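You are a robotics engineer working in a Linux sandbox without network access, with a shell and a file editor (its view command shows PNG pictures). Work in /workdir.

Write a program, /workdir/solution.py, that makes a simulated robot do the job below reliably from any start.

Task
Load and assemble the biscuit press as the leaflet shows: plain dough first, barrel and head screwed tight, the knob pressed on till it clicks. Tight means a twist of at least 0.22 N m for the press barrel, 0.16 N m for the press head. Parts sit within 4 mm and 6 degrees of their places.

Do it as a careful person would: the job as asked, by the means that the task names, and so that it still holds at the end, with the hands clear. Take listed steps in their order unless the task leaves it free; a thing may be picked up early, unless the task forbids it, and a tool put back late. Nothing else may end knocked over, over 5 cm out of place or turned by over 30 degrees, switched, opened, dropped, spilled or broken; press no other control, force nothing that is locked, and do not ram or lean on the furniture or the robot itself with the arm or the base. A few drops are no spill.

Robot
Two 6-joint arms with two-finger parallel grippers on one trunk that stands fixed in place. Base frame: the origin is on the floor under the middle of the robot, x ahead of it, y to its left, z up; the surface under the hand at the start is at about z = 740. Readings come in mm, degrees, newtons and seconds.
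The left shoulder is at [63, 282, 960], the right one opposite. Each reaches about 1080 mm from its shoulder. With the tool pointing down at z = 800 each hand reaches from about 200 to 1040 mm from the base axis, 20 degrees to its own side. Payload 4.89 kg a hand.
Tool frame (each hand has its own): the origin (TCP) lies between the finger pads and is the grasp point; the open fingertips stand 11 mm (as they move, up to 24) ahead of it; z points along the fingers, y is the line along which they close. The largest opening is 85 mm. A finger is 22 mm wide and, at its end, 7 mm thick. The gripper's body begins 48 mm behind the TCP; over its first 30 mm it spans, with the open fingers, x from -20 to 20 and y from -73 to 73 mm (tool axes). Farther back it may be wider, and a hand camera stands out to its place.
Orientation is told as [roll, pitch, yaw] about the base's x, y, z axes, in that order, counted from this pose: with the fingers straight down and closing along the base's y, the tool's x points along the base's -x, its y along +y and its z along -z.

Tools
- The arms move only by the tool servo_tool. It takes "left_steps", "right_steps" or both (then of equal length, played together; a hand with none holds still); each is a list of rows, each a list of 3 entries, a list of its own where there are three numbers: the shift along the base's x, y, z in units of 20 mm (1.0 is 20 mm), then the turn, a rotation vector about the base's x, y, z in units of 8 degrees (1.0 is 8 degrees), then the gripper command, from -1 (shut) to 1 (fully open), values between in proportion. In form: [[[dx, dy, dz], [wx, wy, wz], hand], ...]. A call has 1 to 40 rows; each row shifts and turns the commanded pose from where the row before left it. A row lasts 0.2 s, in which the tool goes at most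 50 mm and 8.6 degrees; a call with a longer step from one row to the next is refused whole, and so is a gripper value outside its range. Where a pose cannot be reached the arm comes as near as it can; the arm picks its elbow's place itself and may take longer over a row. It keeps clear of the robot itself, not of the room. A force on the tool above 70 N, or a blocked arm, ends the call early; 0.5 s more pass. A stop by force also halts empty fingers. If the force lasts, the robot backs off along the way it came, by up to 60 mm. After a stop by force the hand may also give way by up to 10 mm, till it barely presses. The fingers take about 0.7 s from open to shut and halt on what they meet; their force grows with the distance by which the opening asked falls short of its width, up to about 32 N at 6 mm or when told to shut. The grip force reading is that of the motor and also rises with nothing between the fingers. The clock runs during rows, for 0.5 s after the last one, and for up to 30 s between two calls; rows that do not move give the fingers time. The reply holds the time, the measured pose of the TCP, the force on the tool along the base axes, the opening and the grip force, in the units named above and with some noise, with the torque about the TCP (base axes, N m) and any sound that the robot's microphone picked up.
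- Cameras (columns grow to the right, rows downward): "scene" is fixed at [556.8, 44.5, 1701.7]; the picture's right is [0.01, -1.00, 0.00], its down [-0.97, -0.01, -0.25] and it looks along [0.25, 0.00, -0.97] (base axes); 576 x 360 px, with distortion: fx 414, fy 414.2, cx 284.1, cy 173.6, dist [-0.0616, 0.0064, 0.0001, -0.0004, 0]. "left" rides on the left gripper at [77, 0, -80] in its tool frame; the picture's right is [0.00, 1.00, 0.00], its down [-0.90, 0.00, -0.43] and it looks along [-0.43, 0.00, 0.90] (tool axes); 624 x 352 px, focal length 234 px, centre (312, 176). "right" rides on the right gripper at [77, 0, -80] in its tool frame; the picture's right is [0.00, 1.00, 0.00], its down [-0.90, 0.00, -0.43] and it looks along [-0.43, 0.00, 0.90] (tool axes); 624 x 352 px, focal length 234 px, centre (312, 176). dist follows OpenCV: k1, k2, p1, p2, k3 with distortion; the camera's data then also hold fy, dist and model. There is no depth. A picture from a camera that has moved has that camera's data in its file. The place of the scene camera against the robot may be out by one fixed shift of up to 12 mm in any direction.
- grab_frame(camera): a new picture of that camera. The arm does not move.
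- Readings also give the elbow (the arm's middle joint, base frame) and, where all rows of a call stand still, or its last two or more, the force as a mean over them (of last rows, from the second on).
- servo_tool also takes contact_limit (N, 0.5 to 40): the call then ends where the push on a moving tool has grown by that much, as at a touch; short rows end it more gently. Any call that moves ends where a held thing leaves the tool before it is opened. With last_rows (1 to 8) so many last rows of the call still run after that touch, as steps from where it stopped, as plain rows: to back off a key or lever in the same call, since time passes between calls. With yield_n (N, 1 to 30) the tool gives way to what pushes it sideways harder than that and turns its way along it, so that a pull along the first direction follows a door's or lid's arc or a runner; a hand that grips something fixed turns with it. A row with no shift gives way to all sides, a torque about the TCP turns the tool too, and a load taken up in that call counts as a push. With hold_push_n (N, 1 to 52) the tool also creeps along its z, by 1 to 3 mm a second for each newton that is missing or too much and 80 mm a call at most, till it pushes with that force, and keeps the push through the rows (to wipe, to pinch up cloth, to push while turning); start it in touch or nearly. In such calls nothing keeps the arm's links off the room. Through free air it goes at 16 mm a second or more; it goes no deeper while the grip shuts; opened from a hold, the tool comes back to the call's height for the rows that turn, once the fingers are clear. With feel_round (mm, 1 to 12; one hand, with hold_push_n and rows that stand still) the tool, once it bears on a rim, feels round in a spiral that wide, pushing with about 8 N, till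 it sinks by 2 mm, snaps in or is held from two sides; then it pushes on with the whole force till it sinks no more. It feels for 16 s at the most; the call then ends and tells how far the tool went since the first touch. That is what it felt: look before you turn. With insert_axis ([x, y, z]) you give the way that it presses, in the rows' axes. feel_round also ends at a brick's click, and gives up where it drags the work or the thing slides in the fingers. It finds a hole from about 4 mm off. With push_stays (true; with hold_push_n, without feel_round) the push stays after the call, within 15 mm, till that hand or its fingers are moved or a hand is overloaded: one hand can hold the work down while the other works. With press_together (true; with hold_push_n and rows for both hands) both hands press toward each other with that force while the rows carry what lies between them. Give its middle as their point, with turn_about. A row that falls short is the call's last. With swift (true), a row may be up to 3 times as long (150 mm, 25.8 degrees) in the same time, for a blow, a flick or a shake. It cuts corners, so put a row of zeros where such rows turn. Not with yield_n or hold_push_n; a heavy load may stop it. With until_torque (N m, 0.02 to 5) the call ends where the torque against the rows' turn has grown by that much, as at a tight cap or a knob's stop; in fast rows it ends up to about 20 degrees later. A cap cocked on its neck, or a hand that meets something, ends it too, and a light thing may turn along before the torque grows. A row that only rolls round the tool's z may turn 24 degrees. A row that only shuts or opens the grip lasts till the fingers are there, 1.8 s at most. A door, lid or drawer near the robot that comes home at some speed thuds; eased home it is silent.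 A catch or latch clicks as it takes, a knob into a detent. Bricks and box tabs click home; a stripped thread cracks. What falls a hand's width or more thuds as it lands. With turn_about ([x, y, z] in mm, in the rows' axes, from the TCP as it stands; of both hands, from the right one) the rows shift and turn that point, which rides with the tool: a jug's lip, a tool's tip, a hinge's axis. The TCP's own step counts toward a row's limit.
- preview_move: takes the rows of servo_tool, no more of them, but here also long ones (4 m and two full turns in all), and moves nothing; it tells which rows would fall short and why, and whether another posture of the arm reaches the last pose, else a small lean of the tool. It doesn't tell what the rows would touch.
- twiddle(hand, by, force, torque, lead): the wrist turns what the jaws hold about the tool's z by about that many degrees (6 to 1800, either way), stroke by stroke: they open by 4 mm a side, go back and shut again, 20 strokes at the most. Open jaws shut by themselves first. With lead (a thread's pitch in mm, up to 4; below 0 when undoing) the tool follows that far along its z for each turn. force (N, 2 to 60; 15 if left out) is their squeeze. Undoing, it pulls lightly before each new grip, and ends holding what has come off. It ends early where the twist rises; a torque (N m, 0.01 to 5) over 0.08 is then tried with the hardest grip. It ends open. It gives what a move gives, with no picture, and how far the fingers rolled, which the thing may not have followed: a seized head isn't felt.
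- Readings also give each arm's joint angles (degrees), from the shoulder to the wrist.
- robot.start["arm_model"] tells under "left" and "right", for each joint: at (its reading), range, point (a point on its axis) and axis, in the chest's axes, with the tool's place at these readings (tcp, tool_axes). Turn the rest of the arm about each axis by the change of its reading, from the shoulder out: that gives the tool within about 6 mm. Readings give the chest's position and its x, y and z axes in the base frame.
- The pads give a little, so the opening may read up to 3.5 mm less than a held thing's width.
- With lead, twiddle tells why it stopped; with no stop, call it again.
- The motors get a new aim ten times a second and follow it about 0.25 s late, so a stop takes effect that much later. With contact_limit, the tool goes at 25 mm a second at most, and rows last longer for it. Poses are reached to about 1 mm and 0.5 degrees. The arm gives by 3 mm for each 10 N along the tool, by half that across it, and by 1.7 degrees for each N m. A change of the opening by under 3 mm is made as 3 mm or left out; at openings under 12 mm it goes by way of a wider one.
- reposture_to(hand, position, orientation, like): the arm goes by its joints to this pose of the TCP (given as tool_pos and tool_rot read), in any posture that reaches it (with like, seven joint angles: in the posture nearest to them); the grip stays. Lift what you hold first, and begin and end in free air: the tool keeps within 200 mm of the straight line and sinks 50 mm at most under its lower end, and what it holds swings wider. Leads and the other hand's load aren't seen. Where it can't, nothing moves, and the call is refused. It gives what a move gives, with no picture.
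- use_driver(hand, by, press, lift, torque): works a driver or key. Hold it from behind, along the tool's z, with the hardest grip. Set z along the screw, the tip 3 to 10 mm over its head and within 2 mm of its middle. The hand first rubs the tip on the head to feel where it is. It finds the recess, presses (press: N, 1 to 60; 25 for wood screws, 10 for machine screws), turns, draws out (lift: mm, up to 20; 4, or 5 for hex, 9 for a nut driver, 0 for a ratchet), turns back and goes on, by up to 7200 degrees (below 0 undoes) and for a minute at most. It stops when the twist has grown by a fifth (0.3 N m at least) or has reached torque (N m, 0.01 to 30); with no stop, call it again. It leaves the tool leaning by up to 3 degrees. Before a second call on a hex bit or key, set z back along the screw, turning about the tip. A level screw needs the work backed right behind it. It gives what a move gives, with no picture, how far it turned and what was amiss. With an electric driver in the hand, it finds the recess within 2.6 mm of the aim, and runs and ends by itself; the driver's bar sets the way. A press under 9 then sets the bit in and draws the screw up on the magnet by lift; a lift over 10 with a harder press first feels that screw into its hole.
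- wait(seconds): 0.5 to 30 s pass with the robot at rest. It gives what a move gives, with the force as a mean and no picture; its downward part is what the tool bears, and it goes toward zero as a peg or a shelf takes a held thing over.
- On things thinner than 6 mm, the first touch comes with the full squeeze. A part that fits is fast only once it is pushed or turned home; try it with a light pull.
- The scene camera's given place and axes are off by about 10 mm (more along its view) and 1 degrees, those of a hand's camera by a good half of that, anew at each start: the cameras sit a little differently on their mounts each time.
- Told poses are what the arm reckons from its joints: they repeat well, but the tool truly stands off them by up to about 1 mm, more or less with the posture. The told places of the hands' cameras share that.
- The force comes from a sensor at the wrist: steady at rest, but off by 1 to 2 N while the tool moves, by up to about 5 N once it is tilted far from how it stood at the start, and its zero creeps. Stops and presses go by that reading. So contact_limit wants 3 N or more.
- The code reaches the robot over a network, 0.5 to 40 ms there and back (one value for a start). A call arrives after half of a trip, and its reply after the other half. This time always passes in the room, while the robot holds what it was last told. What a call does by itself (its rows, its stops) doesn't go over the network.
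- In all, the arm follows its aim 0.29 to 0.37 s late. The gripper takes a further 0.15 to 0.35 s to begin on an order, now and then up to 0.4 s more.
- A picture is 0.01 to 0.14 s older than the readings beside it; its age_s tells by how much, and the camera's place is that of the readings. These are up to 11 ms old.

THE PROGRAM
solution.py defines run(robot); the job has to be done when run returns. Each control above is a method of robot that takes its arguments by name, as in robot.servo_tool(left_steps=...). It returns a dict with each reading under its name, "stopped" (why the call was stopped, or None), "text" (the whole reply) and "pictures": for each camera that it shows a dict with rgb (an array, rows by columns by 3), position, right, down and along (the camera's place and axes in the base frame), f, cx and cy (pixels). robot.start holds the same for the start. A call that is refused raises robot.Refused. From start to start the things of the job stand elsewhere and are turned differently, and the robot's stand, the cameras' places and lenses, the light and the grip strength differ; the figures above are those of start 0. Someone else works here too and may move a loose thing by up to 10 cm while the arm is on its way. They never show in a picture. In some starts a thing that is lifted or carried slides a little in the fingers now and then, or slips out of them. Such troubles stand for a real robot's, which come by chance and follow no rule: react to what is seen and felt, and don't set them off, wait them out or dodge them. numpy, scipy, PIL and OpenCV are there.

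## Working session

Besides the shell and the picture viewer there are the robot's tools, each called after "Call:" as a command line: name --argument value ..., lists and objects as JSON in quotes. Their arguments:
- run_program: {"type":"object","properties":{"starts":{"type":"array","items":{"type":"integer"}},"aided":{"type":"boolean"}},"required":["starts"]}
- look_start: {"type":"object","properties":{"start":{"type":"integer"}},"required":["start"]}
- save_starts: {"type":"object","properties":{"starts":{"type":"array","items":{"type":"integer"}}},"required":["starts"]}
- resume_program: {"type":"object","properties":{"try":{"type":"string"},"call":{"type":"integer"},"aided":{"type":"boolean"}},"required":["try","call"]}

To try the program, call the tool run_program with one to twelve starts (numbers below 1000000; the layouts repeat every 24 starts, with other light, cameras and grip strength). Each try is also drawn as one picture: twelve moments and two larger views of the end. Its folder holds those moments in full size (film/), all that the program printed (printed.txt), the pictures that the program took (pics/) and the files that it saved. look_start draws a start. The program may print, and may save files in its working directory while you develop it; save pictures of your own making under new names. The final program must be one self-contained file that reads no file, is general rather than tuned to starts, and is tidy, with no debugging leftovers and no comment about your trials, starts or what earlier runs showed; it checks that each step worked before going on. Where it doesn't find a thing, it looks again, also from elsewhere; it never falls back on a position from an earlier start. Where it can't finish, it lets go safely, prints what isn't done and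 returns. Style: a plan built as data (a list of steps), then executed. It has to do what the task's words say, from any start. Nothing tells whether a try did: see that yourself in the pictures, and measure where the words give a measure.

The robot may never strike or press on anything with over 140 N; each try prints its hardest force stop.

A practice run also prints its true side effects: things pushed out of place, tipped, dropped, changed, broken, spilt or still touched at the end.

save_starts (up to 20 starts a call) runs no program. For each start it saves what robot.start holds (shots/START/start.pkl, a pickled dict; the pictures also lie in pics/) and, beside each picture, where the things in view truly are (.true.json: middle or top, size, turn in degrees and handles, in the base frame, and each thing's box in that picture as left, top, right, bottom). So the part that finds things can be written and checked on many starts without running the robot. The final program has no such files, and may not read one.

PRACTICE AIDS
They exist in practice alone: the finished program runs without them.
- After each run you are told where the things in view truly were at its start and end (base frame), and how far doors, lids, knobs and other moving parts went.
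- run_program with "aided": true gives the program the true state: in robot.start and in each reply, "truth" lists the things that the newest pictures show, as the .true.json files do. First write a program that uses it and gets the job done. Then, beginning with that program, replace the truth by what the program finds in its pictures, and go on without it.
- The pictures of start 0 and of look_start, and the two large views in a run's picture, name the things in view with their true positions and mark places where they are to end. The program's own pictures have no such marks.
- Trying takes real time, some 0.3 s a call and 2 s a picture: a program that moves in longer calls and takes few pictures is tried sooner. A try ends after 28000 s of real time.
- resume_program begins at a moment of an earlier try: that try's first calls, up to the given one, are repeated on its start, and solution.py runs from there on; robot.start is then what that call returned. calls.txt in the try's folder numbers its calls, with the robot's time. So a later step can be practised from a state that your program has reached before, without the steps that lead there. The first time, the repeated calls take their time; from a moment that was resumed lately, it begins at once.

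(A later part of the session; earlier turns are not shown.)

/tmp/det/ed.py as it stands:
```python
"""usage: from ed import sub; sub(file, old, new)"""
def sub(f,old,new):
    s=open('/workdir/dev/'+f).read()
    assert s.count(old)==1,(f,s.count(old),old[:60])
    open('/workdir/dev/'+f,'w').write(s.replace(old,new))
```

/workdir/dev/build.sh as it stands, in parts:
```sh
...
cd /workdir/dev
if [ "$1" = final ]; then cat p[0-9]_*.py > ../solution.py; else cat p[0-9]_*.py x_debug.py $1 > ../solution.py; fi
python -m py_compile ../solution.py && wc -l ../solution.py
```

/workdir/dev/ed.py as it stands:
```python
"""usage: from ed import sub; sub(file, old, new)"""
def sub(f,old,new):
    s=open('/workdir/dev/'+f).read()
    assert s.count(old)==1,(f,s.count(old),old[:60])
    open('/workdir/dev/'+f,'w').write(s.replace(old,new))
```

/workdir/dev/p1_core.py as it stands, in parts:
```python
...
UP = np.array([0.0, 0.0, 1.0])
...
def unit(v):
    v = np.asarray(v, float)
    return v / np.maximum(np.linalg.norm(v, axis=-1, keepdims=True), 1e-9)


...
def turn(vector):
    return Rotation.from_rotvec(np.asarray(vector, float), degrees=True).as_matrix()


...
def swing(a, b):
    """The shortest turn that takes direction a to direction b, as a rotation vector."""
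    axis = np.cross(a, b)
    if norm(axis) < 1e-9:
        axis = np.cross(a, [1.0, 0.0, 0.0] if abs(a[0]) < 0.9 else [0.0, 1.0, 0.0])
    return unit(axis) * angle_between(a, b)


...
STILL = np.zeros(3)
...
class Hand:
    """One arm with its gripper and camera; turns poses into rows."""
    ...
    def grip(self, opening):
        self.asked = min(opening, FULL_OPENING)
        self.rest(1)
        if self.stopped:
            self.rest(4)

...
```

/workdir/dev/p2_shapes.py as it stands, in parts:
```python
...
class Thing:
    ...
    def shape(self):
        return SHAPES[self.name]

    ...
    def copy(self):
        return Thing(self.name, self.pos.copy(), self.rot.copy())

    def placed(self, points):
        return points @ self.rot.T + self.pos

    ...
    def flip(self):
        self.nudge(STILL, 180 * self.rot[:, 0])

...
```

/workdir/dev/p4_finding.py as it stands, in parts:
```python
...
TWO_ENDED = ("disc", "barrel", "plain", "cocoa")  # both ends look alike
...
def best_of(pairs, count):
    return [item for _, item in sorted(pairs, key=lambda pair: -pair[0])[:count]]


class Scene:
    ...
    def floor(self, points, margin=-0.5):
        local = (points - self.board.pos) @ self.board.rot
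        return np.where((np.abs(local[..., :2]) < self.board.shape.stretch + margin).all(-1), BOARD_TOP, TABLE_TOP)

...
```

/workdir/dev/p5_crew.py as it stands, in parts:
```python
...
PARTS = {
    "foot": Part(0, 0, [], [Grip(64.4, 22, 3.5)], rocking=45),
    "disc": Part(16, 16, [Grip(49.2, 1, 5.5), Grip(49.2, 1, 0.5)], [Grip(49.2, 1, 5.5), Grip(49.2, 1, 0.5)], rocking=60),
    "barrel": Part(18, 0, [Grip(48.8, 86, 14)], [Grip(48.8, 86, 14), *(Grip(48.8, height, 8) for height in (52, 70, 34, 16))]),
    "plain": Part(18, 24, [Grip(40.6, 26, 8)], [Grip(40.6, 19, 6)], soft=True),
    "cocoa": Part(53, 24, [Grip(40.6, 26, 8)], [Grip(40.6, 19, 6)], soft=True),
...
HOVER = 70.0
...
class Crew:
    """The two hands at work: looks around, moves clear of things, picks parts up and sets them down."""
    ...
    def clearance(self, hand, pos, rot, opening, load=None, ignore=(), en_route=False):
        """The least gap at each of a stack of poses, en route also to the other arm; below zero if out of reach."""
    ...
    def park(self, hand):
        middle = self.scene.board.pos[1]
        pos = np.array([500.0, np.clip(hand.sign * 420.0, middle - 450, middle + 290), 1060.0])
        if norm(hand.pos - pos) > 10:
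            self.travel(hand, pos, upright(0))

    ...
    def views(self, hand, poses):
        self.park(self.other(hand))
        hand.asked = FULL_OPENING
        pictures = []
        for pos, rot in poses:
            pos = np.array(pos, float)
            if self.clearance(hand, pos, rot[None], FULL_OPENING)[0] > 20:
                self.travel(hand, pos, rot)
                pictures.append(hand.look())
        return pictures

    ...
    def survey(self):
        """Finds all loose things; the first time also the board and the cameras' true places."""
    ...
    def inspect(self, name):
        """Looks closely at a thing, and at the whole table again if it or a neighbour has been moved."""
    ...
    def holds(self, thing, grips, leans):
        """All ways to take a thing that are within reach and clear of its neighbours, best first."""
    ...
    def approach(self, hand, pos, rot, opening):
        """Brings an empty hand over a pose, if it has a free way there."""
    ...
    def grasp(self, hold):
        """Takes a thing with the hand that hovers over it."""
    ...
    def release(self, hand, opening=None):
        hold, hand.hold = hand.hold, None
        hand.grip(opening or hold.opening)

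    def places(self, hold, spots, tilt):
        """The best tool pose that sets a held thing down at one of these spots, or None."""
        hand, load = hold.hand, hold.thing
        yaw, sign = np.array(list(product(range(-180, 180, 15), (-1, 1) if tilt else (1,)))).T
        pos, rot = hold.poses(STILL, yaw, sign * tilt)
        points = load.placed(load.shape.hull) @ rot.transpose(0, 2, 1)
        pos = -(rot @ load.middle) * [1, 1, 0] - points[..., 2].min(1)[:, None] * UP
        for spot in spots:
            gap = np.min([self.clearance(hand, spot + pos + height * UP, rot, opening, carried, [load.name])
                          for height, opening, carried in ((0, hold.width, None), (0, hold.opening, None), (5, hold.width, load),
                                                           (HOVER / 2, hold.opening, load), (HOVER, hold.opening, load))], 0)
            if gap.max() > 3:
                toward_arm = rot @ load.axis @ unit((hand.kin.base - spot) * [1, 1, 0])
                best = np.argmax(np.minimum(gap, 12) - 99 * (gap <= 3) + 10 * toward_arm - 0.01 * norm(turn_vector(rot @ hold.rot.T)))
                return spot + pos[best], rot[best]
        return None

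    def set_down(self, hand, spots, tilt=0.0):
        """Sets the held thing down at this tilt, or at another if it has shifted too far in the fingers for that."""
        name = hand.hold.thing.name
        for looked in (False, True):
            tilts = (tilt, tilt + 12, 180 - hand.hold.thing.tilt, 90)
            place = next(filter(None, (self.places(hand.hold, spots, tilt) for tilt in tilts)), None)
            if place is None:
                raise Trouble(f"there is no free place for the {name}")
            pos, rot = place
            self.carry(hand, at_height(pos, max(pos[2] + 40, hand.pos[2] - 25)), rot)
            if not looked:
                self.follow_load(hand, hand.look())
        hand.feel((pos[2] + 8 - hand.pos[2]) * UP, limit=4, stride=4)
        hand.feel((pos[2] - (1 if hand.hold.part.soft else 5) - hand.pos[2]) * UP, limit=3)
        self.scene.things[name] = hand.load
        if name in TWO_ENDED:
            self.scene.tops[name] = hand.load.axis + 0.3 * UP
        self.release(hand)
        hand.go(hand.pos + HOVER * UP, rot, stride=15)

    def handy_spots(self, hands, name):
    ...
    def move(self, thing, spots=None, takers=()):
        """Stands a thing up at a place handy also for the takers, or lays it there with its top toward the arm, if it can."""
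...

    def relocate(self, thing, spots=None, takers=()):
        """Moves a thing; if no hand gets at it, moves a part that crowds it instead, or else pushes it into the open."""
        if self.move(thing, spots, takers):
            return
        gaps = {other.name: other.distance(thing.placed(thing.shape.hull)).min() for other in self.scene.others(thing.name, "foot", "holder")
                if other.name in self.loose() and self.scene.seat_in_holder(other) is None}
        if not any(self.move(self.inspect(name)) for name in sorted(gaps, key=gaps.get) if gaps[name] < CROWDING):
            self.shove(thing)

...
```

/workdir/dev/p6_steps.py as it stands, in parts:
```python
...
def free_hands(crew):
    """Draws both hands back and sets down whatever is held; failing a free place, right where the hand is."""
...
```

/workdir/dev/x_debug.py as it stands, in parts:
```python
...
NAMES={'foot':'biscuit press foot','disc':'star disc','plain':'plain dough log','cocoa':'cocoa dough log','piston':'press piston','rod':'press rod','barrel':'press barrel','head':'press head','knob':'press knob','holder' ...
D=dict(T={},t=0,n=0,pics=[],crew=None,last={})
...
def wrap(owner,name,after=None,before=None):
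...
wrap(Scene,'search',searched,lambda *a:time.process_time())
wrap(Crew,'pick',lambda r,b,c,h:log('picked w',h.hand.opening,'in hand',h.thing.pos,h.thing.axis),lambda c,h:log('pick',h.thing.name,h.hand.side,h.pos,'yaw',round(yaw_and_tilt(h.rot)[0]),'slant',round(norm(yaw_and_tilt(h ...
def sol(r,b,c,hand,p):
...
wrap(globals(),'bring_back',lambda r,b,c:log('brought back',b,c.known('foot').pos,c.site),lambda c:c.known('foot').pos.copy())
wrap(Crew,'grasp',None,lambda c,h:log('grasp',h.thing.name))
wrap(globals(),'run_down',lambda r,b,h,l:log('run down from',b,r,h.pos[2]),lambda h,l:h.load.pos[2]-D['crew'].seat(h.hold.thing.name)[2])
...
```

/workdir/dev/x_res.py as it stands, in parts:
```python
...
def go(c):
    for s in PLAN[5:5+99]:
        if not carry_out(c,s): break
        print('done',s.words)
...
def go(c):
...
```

```bash
cd /workdir/dev && python - <<'E'
from ed import sub
sub('p5_crew.py','''    def relocate(self, thing, spots=None, takers=()):
        """Moves a thing; if no hand gets at it, moves a part that crowds it instead, or else pushes it into the open."""
        if self.move(thing, spots, takers):
            return
''','''    def tippings(self, thing):
        """The ways to tip a lying log over a rim until it stands or falls onto that end: (merit, (hold, positions, rots))."""
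        scene, reverse = self.scene, thing.copy()
        reverse.flip()
        for log in (log for log in (thing, reverse) if log.tilt < 100):
            spin = swing(log.axis, UP)
            rim = log.pos - log.shape.radius * np.cross(unit(spin), log.axis)
            turns = turn(np.linspace(STILL, spin, 13))
            body = rim + (log.placed(log.shape.hull) - rim) @ turns.transpose(0, 2, 1)
            if (scene.floor(body[-1], margin=2) != scene.floor(rim)).any() or scene.gap(body[2:], [log.name], 9).min() < 1:
                continue
            for hold, steps in product(self.holds(log, PARTS[log.name].moving, np.arange(-75, 76, 15)), (13, 10)):
                pos, rot = rim + turns[:steps] @ (hold.pos - rim), turns[:steps] @ hold.rot
                away = pos[-1] + np.array([0, 0.2, 0.5, 1])[:, None] * HOVER * UP
                gap = min(self.clearance(hold.hand, pos, rot, hold.width, ignore=[log.name]).min(),
                          self.clearance(hold.hand, away, rot[[-1] * 4], hold.opening, ignore=[log.name]).min())
                if gap > 2:
                    yield 3 * min(gap, 9) + 8 * steps - hold.cost, (hold, pos, rot)

    def tip_up(self, thing):
        """Stands a lying log up where it is, if it can; carried on its side it would swivel out of the light grip."""
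        for hold, positions, rots in best_of(self.tippings(thing), 20):
            hand = hold.hand
            if self.approach(hand, hold.pos, hold.rot, hold.opening):
                self.grasp(hold)
                for pos, rot in zip(positions + hand.pos - positions[0], rots):
                    hand.go(pos, rot)
                self.put_off(hand)
                return True
        return False

    def relocate(self, thing, spots=None, takers=()):
        """Moves a thing; if no hand gets at it, moves a part that crowds it instead, or else pushes it into the open."""
        if (PARTS[thing.name].soft and thing.tilt > 45 and self.tip_up(thing)) or self.move(thing, spots, takers):
            return
''')
sub('p5_crew.py','''        self.scene.things[name] = hand.load
        if name in TWO_ENDED:
            self.scene.tops[name] = hand.load.axis + 0.3 * UP
        self.release(hand)
        hand.go(hand.pos + HOVER * UP, rot, stride=15)
''','''        self.put_off(hand)
''')
sub('p5_crew.py','''    def places(self, hold, spots, tilt):''','''    def put_off(self, hand):
        """Leaves the held thing on the board as it is, and lifts the hand off it."""
        load = self.scene.things[hand.hold.thing.name] = hand.load
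        if load.name in TWO_ENDED:
            self.scene.tops[load.name] = load.axis + 0.3 * UP
        self.release(hand)
        hand.go(hand.pos + HOVER * UP, hand.rot, stride=15)

    def places(self, hold, spots, tilt):''')
sub('x_debug.py',"wrap(Crew,'grasp',None,lambda c,h:log('grasp',h.thing.name))","wrap(Crew,'tip_up',lambda r,b,c,t:log('tipped',t.name,r))")
sub('x_debug.py',"wrap(Crew,'pick',lambda r,b,c,h:log('picked w',h.hand.opening,'in hand',h.thing.pos,h.thing.axis),lambda c,h:log(","wrap(Crew,'pick',lambda r,b,c,h:log('picked w',h.hand.opening,'in hand',h.thing.pos,h.thing.axis))\nwrap(Crew,'grasp',None,lambda c,h:log(")
E
cat > x_t3.py <<'E'
def lay_down(c,name,rng):
    t=c.inspect(name); hs=c.holds(t,PARTS[name].moving,[-45,45]); rng.shuffle(hs)
    for hold in hs:
        d=unit(hold.rot[:,2]*[1,1,0]); rim=t.pos+19.5*d; turns=turn(np.linspace(STILL,swing(UP,d),13))
        pos,rot=rim+turns@(hold.pos-rim),turns@hold.rot; body=rim+(t.placed(t.shape.hull)-rim)@turns.transpose(0,2,1)
        if c.scene.gap(body,[name],20).min()>6 and (c.scene.floor(body,-5)==t.pos[2].round()).all() and c.clearance(hold.hand,pos,rot,hold.opening,ignore=[name]).min()>4 and c.approach(hold.hand,hold.pos,hold.rot,hold.opening):
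            so=Hand.slip_over; Hand.slip_over=lambda *a:False
            try: c.grasp(hold)
            finally: Hand.slip_over=so
            h=hold.hand
            for p,r in zip(pos+h.pos-pos[0],rot): h.go(p,r)
            c.put_off(h); return
def _run(robot):
    c=Crew(robot); c.survey(); rng=np.random.default_rng(int(robot.start['pictures']['left']['rgb'].sum())); out=[]
    for name in ('cocoa','plain','plain','cocoa'):
        try:
            if c.inspect(name).tilt<45: lay_down(c,name,rng)
            t=c.inspect(name); a=D['T'][NAMES[name]]['tilt']; r=t.tilt>45 and c.tip_up(t); t=c.inspect(name)
            out.append((name,a,r,D['T'][NAMES[name]]['tilt']))
        except Trouble as e:
            out.append(str(e)); free_hands(c); c.survey()
    print(out)
    for h in c.hands: c.park(h)
E
./build.sh x_t3.py; cat /tmp/dry1.txt | grep -v "no thread$" | cut -c1-250
```

```text
2188 ../solution.py
34 ok picks 9 foot 706,-90 21s slack -2 hands (14, 'tighten the head') | STAYS at [809. -90. 752.] step 2 | shove rod | put the rod in: there is no way to take the rod
```

Call:
run_program --starts '[16,40,64,88,112,136]' --aided true

```text
start 16: the program ran to its end; ended at 660 s after 488 calls; force stops 0; side effects: press plain broken; press cocoa broken; picture: runs/078_start16/film.png
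truly, at the start (base frame, mm): biscuit press foot middle [833.0, 12.0, 765.0], turned 94.0 degrees; star disc middle [832.0, 237.0, 793.0], turned -90.0 degrees; plain dough log middle [681.0, -32.0, 769.0], turned 32.0 degrees; cocoa dough log middle [885.0, -299.0, 759.0], turned -160.0 degrees; press piston middle [757.0, -266.0, 760.0], turned -120.0 degrees; press rod middle [832.0, 167.0, 813.0], turned -90.0 degrees; press barrel middle [752.0, 117.0, 802.0], turned -90.0 degrees; press head middle [915.0, 110.0, 765.0], turned 12.0 degrees; press knob middle [858.0, -199.0, 764.0], turned -145.0 degrees; beech holder middle [832.0, 207.0, 772.0], turned -90.0 degrees; green prep board middle [791.0, 47.0, 746.0], turned -90.0 degrees
truly, at the end (base frame, mm): biscuit press foot middle [833.0, 12.0, 765.0], turned 94.0 degrees; star disc middle [832.0, 237.0, 793.0], turned -90.0 degrees; plain dough log middle [679.0, -115.0, 769.0], turned -29.0 degrees; cocoa dough log middle [884.0, -336.0, 757.0], turned -100.0 degrees; press piston middle [757.0, -266.0, 760.0], turned -120.0 degrees; press rod middle [832.0, 167.0, 813.0], turned -90.0 degrees; press barrel middle [752.0, 117.0, 802.0], turned -90.0 degrees; press head middle [915.0, 110.0, 765.0], turned 12.0 degrees; press knob middle [858.0, -199.0, 764.0], turned -145.0 degrees
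truly, parts that move: door lever turns from 0 (shut) to 40 (open) degrees: -0 at the start, -0 to -0 on the way, -0 at the end
[('cocoa', 93, True, 180), ('plain', 93, True, 93), ('plain', 93, True, 180), ('cocoa', 93, True, 180)]

start 40: the program ran to its end; ended at 681 s after 508 calls; force stops 0; side effects: none; picture: runs/078_start40/film.png
truly, at the start (base frame, mm): biscuit press foot middle [833.0, 12.0, 765.0], turned 94.0 degrees; star disc middle [832.0, 237.0, 793.0], turned -90.0 degrees; plain dough log middle [681.0, -32.0, 769.0], turned 32.0 degrees; cocoa dough log middle [885.0, -299.0, 759.0], turned -160.0 degrees; press piston middle [757.0, -266.0, 760.0], turned -120.0 degrees; press rod middle [832.0, 167.0, 813.0], turned -90.0 degrees; press barrel middle [752.0, 117.0, 802.0], turned -90.0 degrees; press head middle [915.0, 110.0, 765.0], turned 12.0 degrees; press knob middle [858.0, -199.0, 764.0], turned -145.0 degrees; beech holder middle [832.0, 207.0, 772.0], turned -90.0 degrees; green prep board middle [791.0, 47.0, 746.0], turned -90.0 degrees
truly, at the end (base frame, mm): biscuit press foot middle [833.0, 12.0, 765.0], turned 94.0 degrees; star disc middle [832.0, 237.0, 793.0], turned -90.0 degrees; plain dough log middle [661.0, 35.0, 769.0], turned 8.0 degrees; cocoa dough log middle [888.0, -343.0, 757.0], turned -104.0 degrees; press piston middle [757.0, -266.0, 760.0], turned -120.0 degrees; press rod middle [832.0, 167.0, 813.0], turned -90.0 degrees; press barrel middle [752.0, 117.0, 802.0], turned -90.0 degrees; press head middle [915.0, 110.0, 765.0], turned 12.0 degrees; press knob middle [858.0, -199.0, 764.0], turned -145.0 degrees
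truly, parts that move: door lever turns from 0 (shut) to 40 (open) degrees: -0 at the start, -0 to -0 on the way, -0 at the end
[('cocoa', 93, True, 180), ('plain', 93, True, 180), ('plain', 93, True, 180), ('cocoa', 93, True, 180)]

start 64: the program ran to its end; ended at 458 s after 343 calls; force stops 0; side effects: none; picture: runs/078_start64/film.png
truly, at the start (base frame, mm): biscuit press foot middle [833.0, 12.0, 765.0], turned 94.0 degrees; star disc middle [832.0, 237.0, 793.0], turned -90.0 degrees; plain dough log middle [681.0, -32.0, 769.0], turned 32.0 degrees; cocoa dough log middle [885.0, -299.0, 759.0], turned -160.0 degrees; press piston middle [757.0, -266.0, 760.0], turned -120.0 degrees; press rod middle [832.0, 167.0, 813.0], turned -90.0 degrees; press barrel middle [752.0, 117.0, 802.0], turned -90.0 degrees; press head middle [915.0, 110.0, 765.0], turned 12.0 degrees; press knob middle [858.0, -199.0, 764.0], turned -145.0 degrees; beech holder middle [832.0, 207.0, 772.0], turned -90.0 degrees
truly, at the end (base frame, mm): biscuit press foot middle [833.0, 12.0, 765.0], turned 94.0 degrees; star disc middle [832.0, 237.0, 793.0], turned -90.0 degrees; plain dough log middle [659.0, -142.0, 769.0], turned -31.0 degrees; cocoa dough log middle [885.0, -336.0, 757.0], turned -97.0 degrees; press piston middle [757.0, -266.0, 760.0], turned -120.0 degrees; press rod middle [832.0, 167.0, 813.0], turned -90.0 degrees; press barrel middle [752.0, 117.0, 802.0], turned -90.0 degrees; press head middle [915.0, 110.0, 765.0], turned 12.0 degrees; press knob middle [858.0, -199.0, 764.0], turned -145.0 degrees; green prep board middle [791.0, 47.0, 746.0], turned -90.0 degrees; beech holder middle [832.0, 207.0, 772.0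], turned -90.0 degrees
                      ((*over, 940), upright(-140 * side)),
                                  ^^^^^^^^^^^^^^^^^^^^^^^^^^^^^^^^^^^^^
                                  ((x - 80, y + 280 * side, 960), upright(0, 12))])
                                  ^^^^^^^^^^^^^^^^^^^^^^^^^^^^^^^^^^^^^^^^^^^^^^^^^
  File "solution.py", line 1208, in views
    self.travel(hand, pos, rot)
    ~~~~~~~~~~~^^^^^^^^^^^^^^^^
  File "solution.py", line 1173, in travel
    raise Trouble(f"the {hand.side} hand has no free way to {np.round(pos)}")
<run_path>.Trouble: the left hand has no free way to [ 681.  198. 1080.]

start 88: the program ran to its end; ended at 660 s after 519 calls; force stops 0; side effects: press plain broken; press cocoa broken; picture: runs/078_start88/film.png
truly, at the start (base frame, mm): biscuit press foot middle [833.0, 12.0, 765.0], turned 94.0 degrees; star disc middle [832.0, 237.0, 793.0], turned -90.0 degrees; plain dough log middle [681.0, -32.0, 769.0], turned 32.0 degrees; cocoa dough log middle [885.0, -299.0, 759.0], turned -160.0 degrees; press piston middle [757.0, -266.0, 760.0], turned -120.0 degrees; press rod middle [832.0, 167.0, 813.0], turned -90.0 degrees; press barrel middle [752.0, 117.0, 802.0], turned -90.0 degrees; press head middle [915.0, 110.0, 765.0], turned 12.0 degrees; press knob middle [858.0, -199.0, 764.0], turned -145.0 degrees; beech holder middle [832.0, 207.0, 772.0], turned -90.0 degrees; green prep board middle [791.0, 47.0, 746.0], turned -90.0 degrees
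truly, at the end (base frame, mm): biscuit press foot middle [833.0, 12.0, 765.0], turned 94.0 degrees; star disc middle [832.0, 237.0, 793.0], turned -90.0 degrees; plain dough log middle [659.0, -61.0, 769.0], turned -23.0 degrees; cocoa dough log middle [882.0, -323.0, 757.0], turned -101.0 degrees; press piston middle [757.0, -266.0, 760.0], turned -120.0 degrees; press rod middle [832.0, 167.0, 813.0], turned -90.0 degrees; press barrel middle [752.0, 117.0, 802.0], turned -90.0 degrees; press head middle [915.0, 110.0, 765.0], turned 12.0 degrees; press knob middle [858.0, -199.0, 764.0], turned -145.0 degrees
truly, parts that move: door turns from 0 (shut) to 100 (open) degrees: 0 at the start, 0 to 0 on the way, 0 at the end; door lever turns from 0 (shut) to 40 (open) degrees: -0 at the start, -0 to -0 on the way, -0 at the end
[('cocoa', 93, True, 180), ('plain', 93, True, 180), ('plain', 180, False, 180), ('cocoa', 93, True, 180)]

start 112: the program ran to its end; ended at 556 s after 401 calls; force stops 0; side effects: none; picture: runs/078_start112/film.png
truly, at the start (base frame, mm): biscuit press foot middle [833.0, 12.0, 765.0], turned 94.0 degrees; star disc middle [832.0, 237.0, 793.0], turned -90.0 degrees; plain dough log middle [681.0, -31.0, 769.0], turned 32.0 degrees; cocoa dough log middle [885.0, -298.0, 759.0], turned -160.0 degrees; press piston middle [758.0, -265.0, 760.0], turned -120.0 degrees; press rod middle [832.0, 167.0, 813.0], turned -90.0 degrees; press barrel middle [752.0, 117.0, 802.0], turned -90.0 degrees; press head middle [915.0, 111.0, 765.0], turned 12.0 degrees; press knob middle [858.0, -199.0, 764.0], turned -145.0 degrees; beech holder middle [832.0, 207.0, 772.0], turned -90.0 degrees; green prep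 board middle [791.0, 47.0, 746.0], turned -90.0 degrees
truly, at the end (base frame, mm): biscuit press foot middle [833.0, 12.0, 765.0], turned 94.0 degrees; star disc middle [832.0, 237.0, 793.0], turned -90.0 degrees; plain dough log middle [668.0, 9.0, 769.0], turned 4.0 degrees; cocoa dough log middle [885.0, -337.0, 757.0], turned -100.0 degrees; press piston middle [758.0, -266.0, 760.0], turned -120.0 degrees; press rod middle [832.0, 167.0, 813.0], turned -90.0 degrees; press barrel middle [752.0, 117.0, 802.0], turned -90.0 degrees; press head middle [915.0, 111.0, 765.0], turned 12.0 degrees; press knob middle [858.0, -199.0, 764.0], turned -145.0 degrees
truly, parts that move: door lever turns from 0 (shut) to 40 (open) degrees: -0 at the start, -0 to -0 on the way, -0 at the end
[('cocoa', 93, True, 180), ('plain', 93, True, 93), ('plain', 93, True, 180), ('cocoa', 93, True, 180)]

start 136: the program ran to its end; ended at 691 s after 548 calls; force stops 0; side effects: press cocoa broken; picture: runs/078_start136/film.png
truly, at the start (base frame, mm): biscuit press foot middle [833.0, 12.0, 765.0], turned 94.0 degrees; star disc middle [832.0, 237.0, 793.0], turned -90.0 degrees; plain dough log middle [681.0, -32.0, 769.0], turned 32.0 degrees; cocoa dough log middle [885.0, -299.0, 759.0], turned -160.0 degrees; press piston middle [757.0, -266.0, 760.0], turned -120.0 degrees; press rod middle [832.0, 167.0, 813.0], turned -90.0 degrees; press barrel middle [752.0, 117.0, 802.0], turned -90.0 degrees; press head middle [915.0, 110.0, 765.0], turned 12.0 degrees; press knob middle [858.0, -199.0, 764.0], turned -145.0 degrees; beech holder middle [832.0, 207.0, 772.0], turned -90.0 degrees; green prep board middle [791.0, 47.0, 746.0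], turned -90.0 degrees
truly, at the end (base frame, mm): biscuit press foot middle [833.0, 12.0, 765.0], turned 94.0 degrees; star disc middle [832.0, 237.0, 793.0], turned -90.0 degrees; plain dough log middle [665.0, -30.0, 771.0], turned 32.0 degrees; cocoa dough log middle [883.0, -312.0, 757.0], turned -100.0 degrees; press piston middle [757.0, -266.0, 760.0], turned -120.0 degrees; press rod middle [832.0, 167.0, 813.0], turned -90.0 degrees; press barrel middle [752.0, 117.0, 802.0], turned -90.0 degrees; press head middle [915.0, 110.0, 765.0], turned 12.0 degrees; press knob middle [858.0, -199.0, 764.0], turned -145.0 degrees
truly, parts that move: door lever turns from 0 (shut) to 40 (open) degrees: -0 at the start, -0 to -0 on the way, -0 at the end
[('cocoa', 93, True, 180), ('plain', 93, True, 180), ('plain', 93, True, 93), ('cocoa', 180, False, 180)]
```

```bash
cd /workdir; ls runs | tail -20; cat dev/x_t3.py; cat /tmp/dry1.txt | tail -20
```

```text
075_start156
075_start157
075_start158
075_start159
075_start160
075_start161
075_start162
075_start163
075_start164
075_start165
075_start166
075_start167
076_start156
077_start160
078_start112
078_start136
078_start16
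078_start40
078_start64
078_start88
def lay_down(c,name,rng):
    t=c.inspect(name); hs=c.holds(t,PARTS[name].moving,[-45,45]); rng.shuffle(hs)
    for hold in hs:
        d=unit(hold.rot[:,2]*[1,1,0]); rim=t.pos+19.5*d; turns=turn(np.linspace(STILL,swing(UP,d),13))
        pos,rot=rim+turns@(hold.pos-rim),turns@hold.rot; body=rim+(t.placed(t.shape.hull)-rim)@turns.transpose(0,2,1)
        if c.scene.gap(body,[name],20).min()>6 and (c.scene.floor(body,-5)==t.pos[2].round()).all() and c.clearance(hold.hand,pos,rot,hold.opening,ignore=[name]).min()>4 and c.approach(hold.hand,hold.pos,hold.rot,hold.opening):
            so=Hand.slip_over; Hand.slip_over=lambda *a:False
            try: c.grasp(hold)
            finally: Hand.slip_over=so
            h=hold.hand
            for p,r in zip(pos+h.pos-pos[0],rot): h.go(p,r)
            c.put_off(h); return
def _run(robot):
    c=Crew(robot); c.survey(); rng=np.random.default_rng(int(robot.start['pictures']['left']['rgb'].sum())); out=[]
    for name in ('cocoa','plain','plain','cocoa'):
        try:
            if c.inspect(name).tilt<45: lay_down(c,name,rng)
            t=c.inspect(name); a=D['T'][NAMES[name]]['tilt']; r=t.tilt>45 and c.tip_up(t); t=c.inspect(name)
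            out.append((name,a,r,D['T'][NAMES[name]]['tilt']))
        except Trouble as e:
            out.append(str(e)); free_hands(c); c.survey()
    print(out)
    for h in c.hands: c.park(h)
34 ok picks 9 foot 706,-90 21s slack -2 hands (14, 'tighten the head') | STAYS at [809. -90. 752.] step 2 | shove rod | put the rod in: there is no way to take the rod
48 ok picks 13 foot 757,8 19s slack 0 hands (14, 'tighten the head') | screw the barrel on: the barrel takes no thread
53 ok picks 13 foot 717,-92 17s slack -2 hands (14, 'tighten the head') | screw the barrel on: the barrel takes no thread
54 ok picks 13 foot 766,5 18s slack -2 hands (14, 'tighten the head') | screw the barrel on: the barrel takes no thread
78 ok picks 13 foot 706,-103 18s slack 2 hands (17, 'tighten the head') | screw the barrel on: the barrel takes no thread
92 ok picks 17 foot 752,-37 20s slack -2 hands (14, 'tighten the head') | screw the barrel on: the barrel takes no thread
96 ok picks 13 foot 742,-25 34s slack -2 hands (14, 'tighten the head') | screw the barrel on: the barrel takes no thread
102 ok picks 13 foot 778,5 18s slack -4 hands (14, 'tighten the head') | screw the barrel on: the barrel takes no thread
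111 ok picks 15 foot 755,38 22s slack -1 hands (14, 'tighten the head') | screw the barrel on: the barrel takes no thread
113 ok picks 14 foot 716,4 20s slack -3 hands (14, 'tighten the head') | screw the barrel on: the barrel takes no thread
117 ok picks 15 foot 768,4 19s slack 0 hands (14, 'tighten the head') | screw the barrel on: the barrel takes no thread
```

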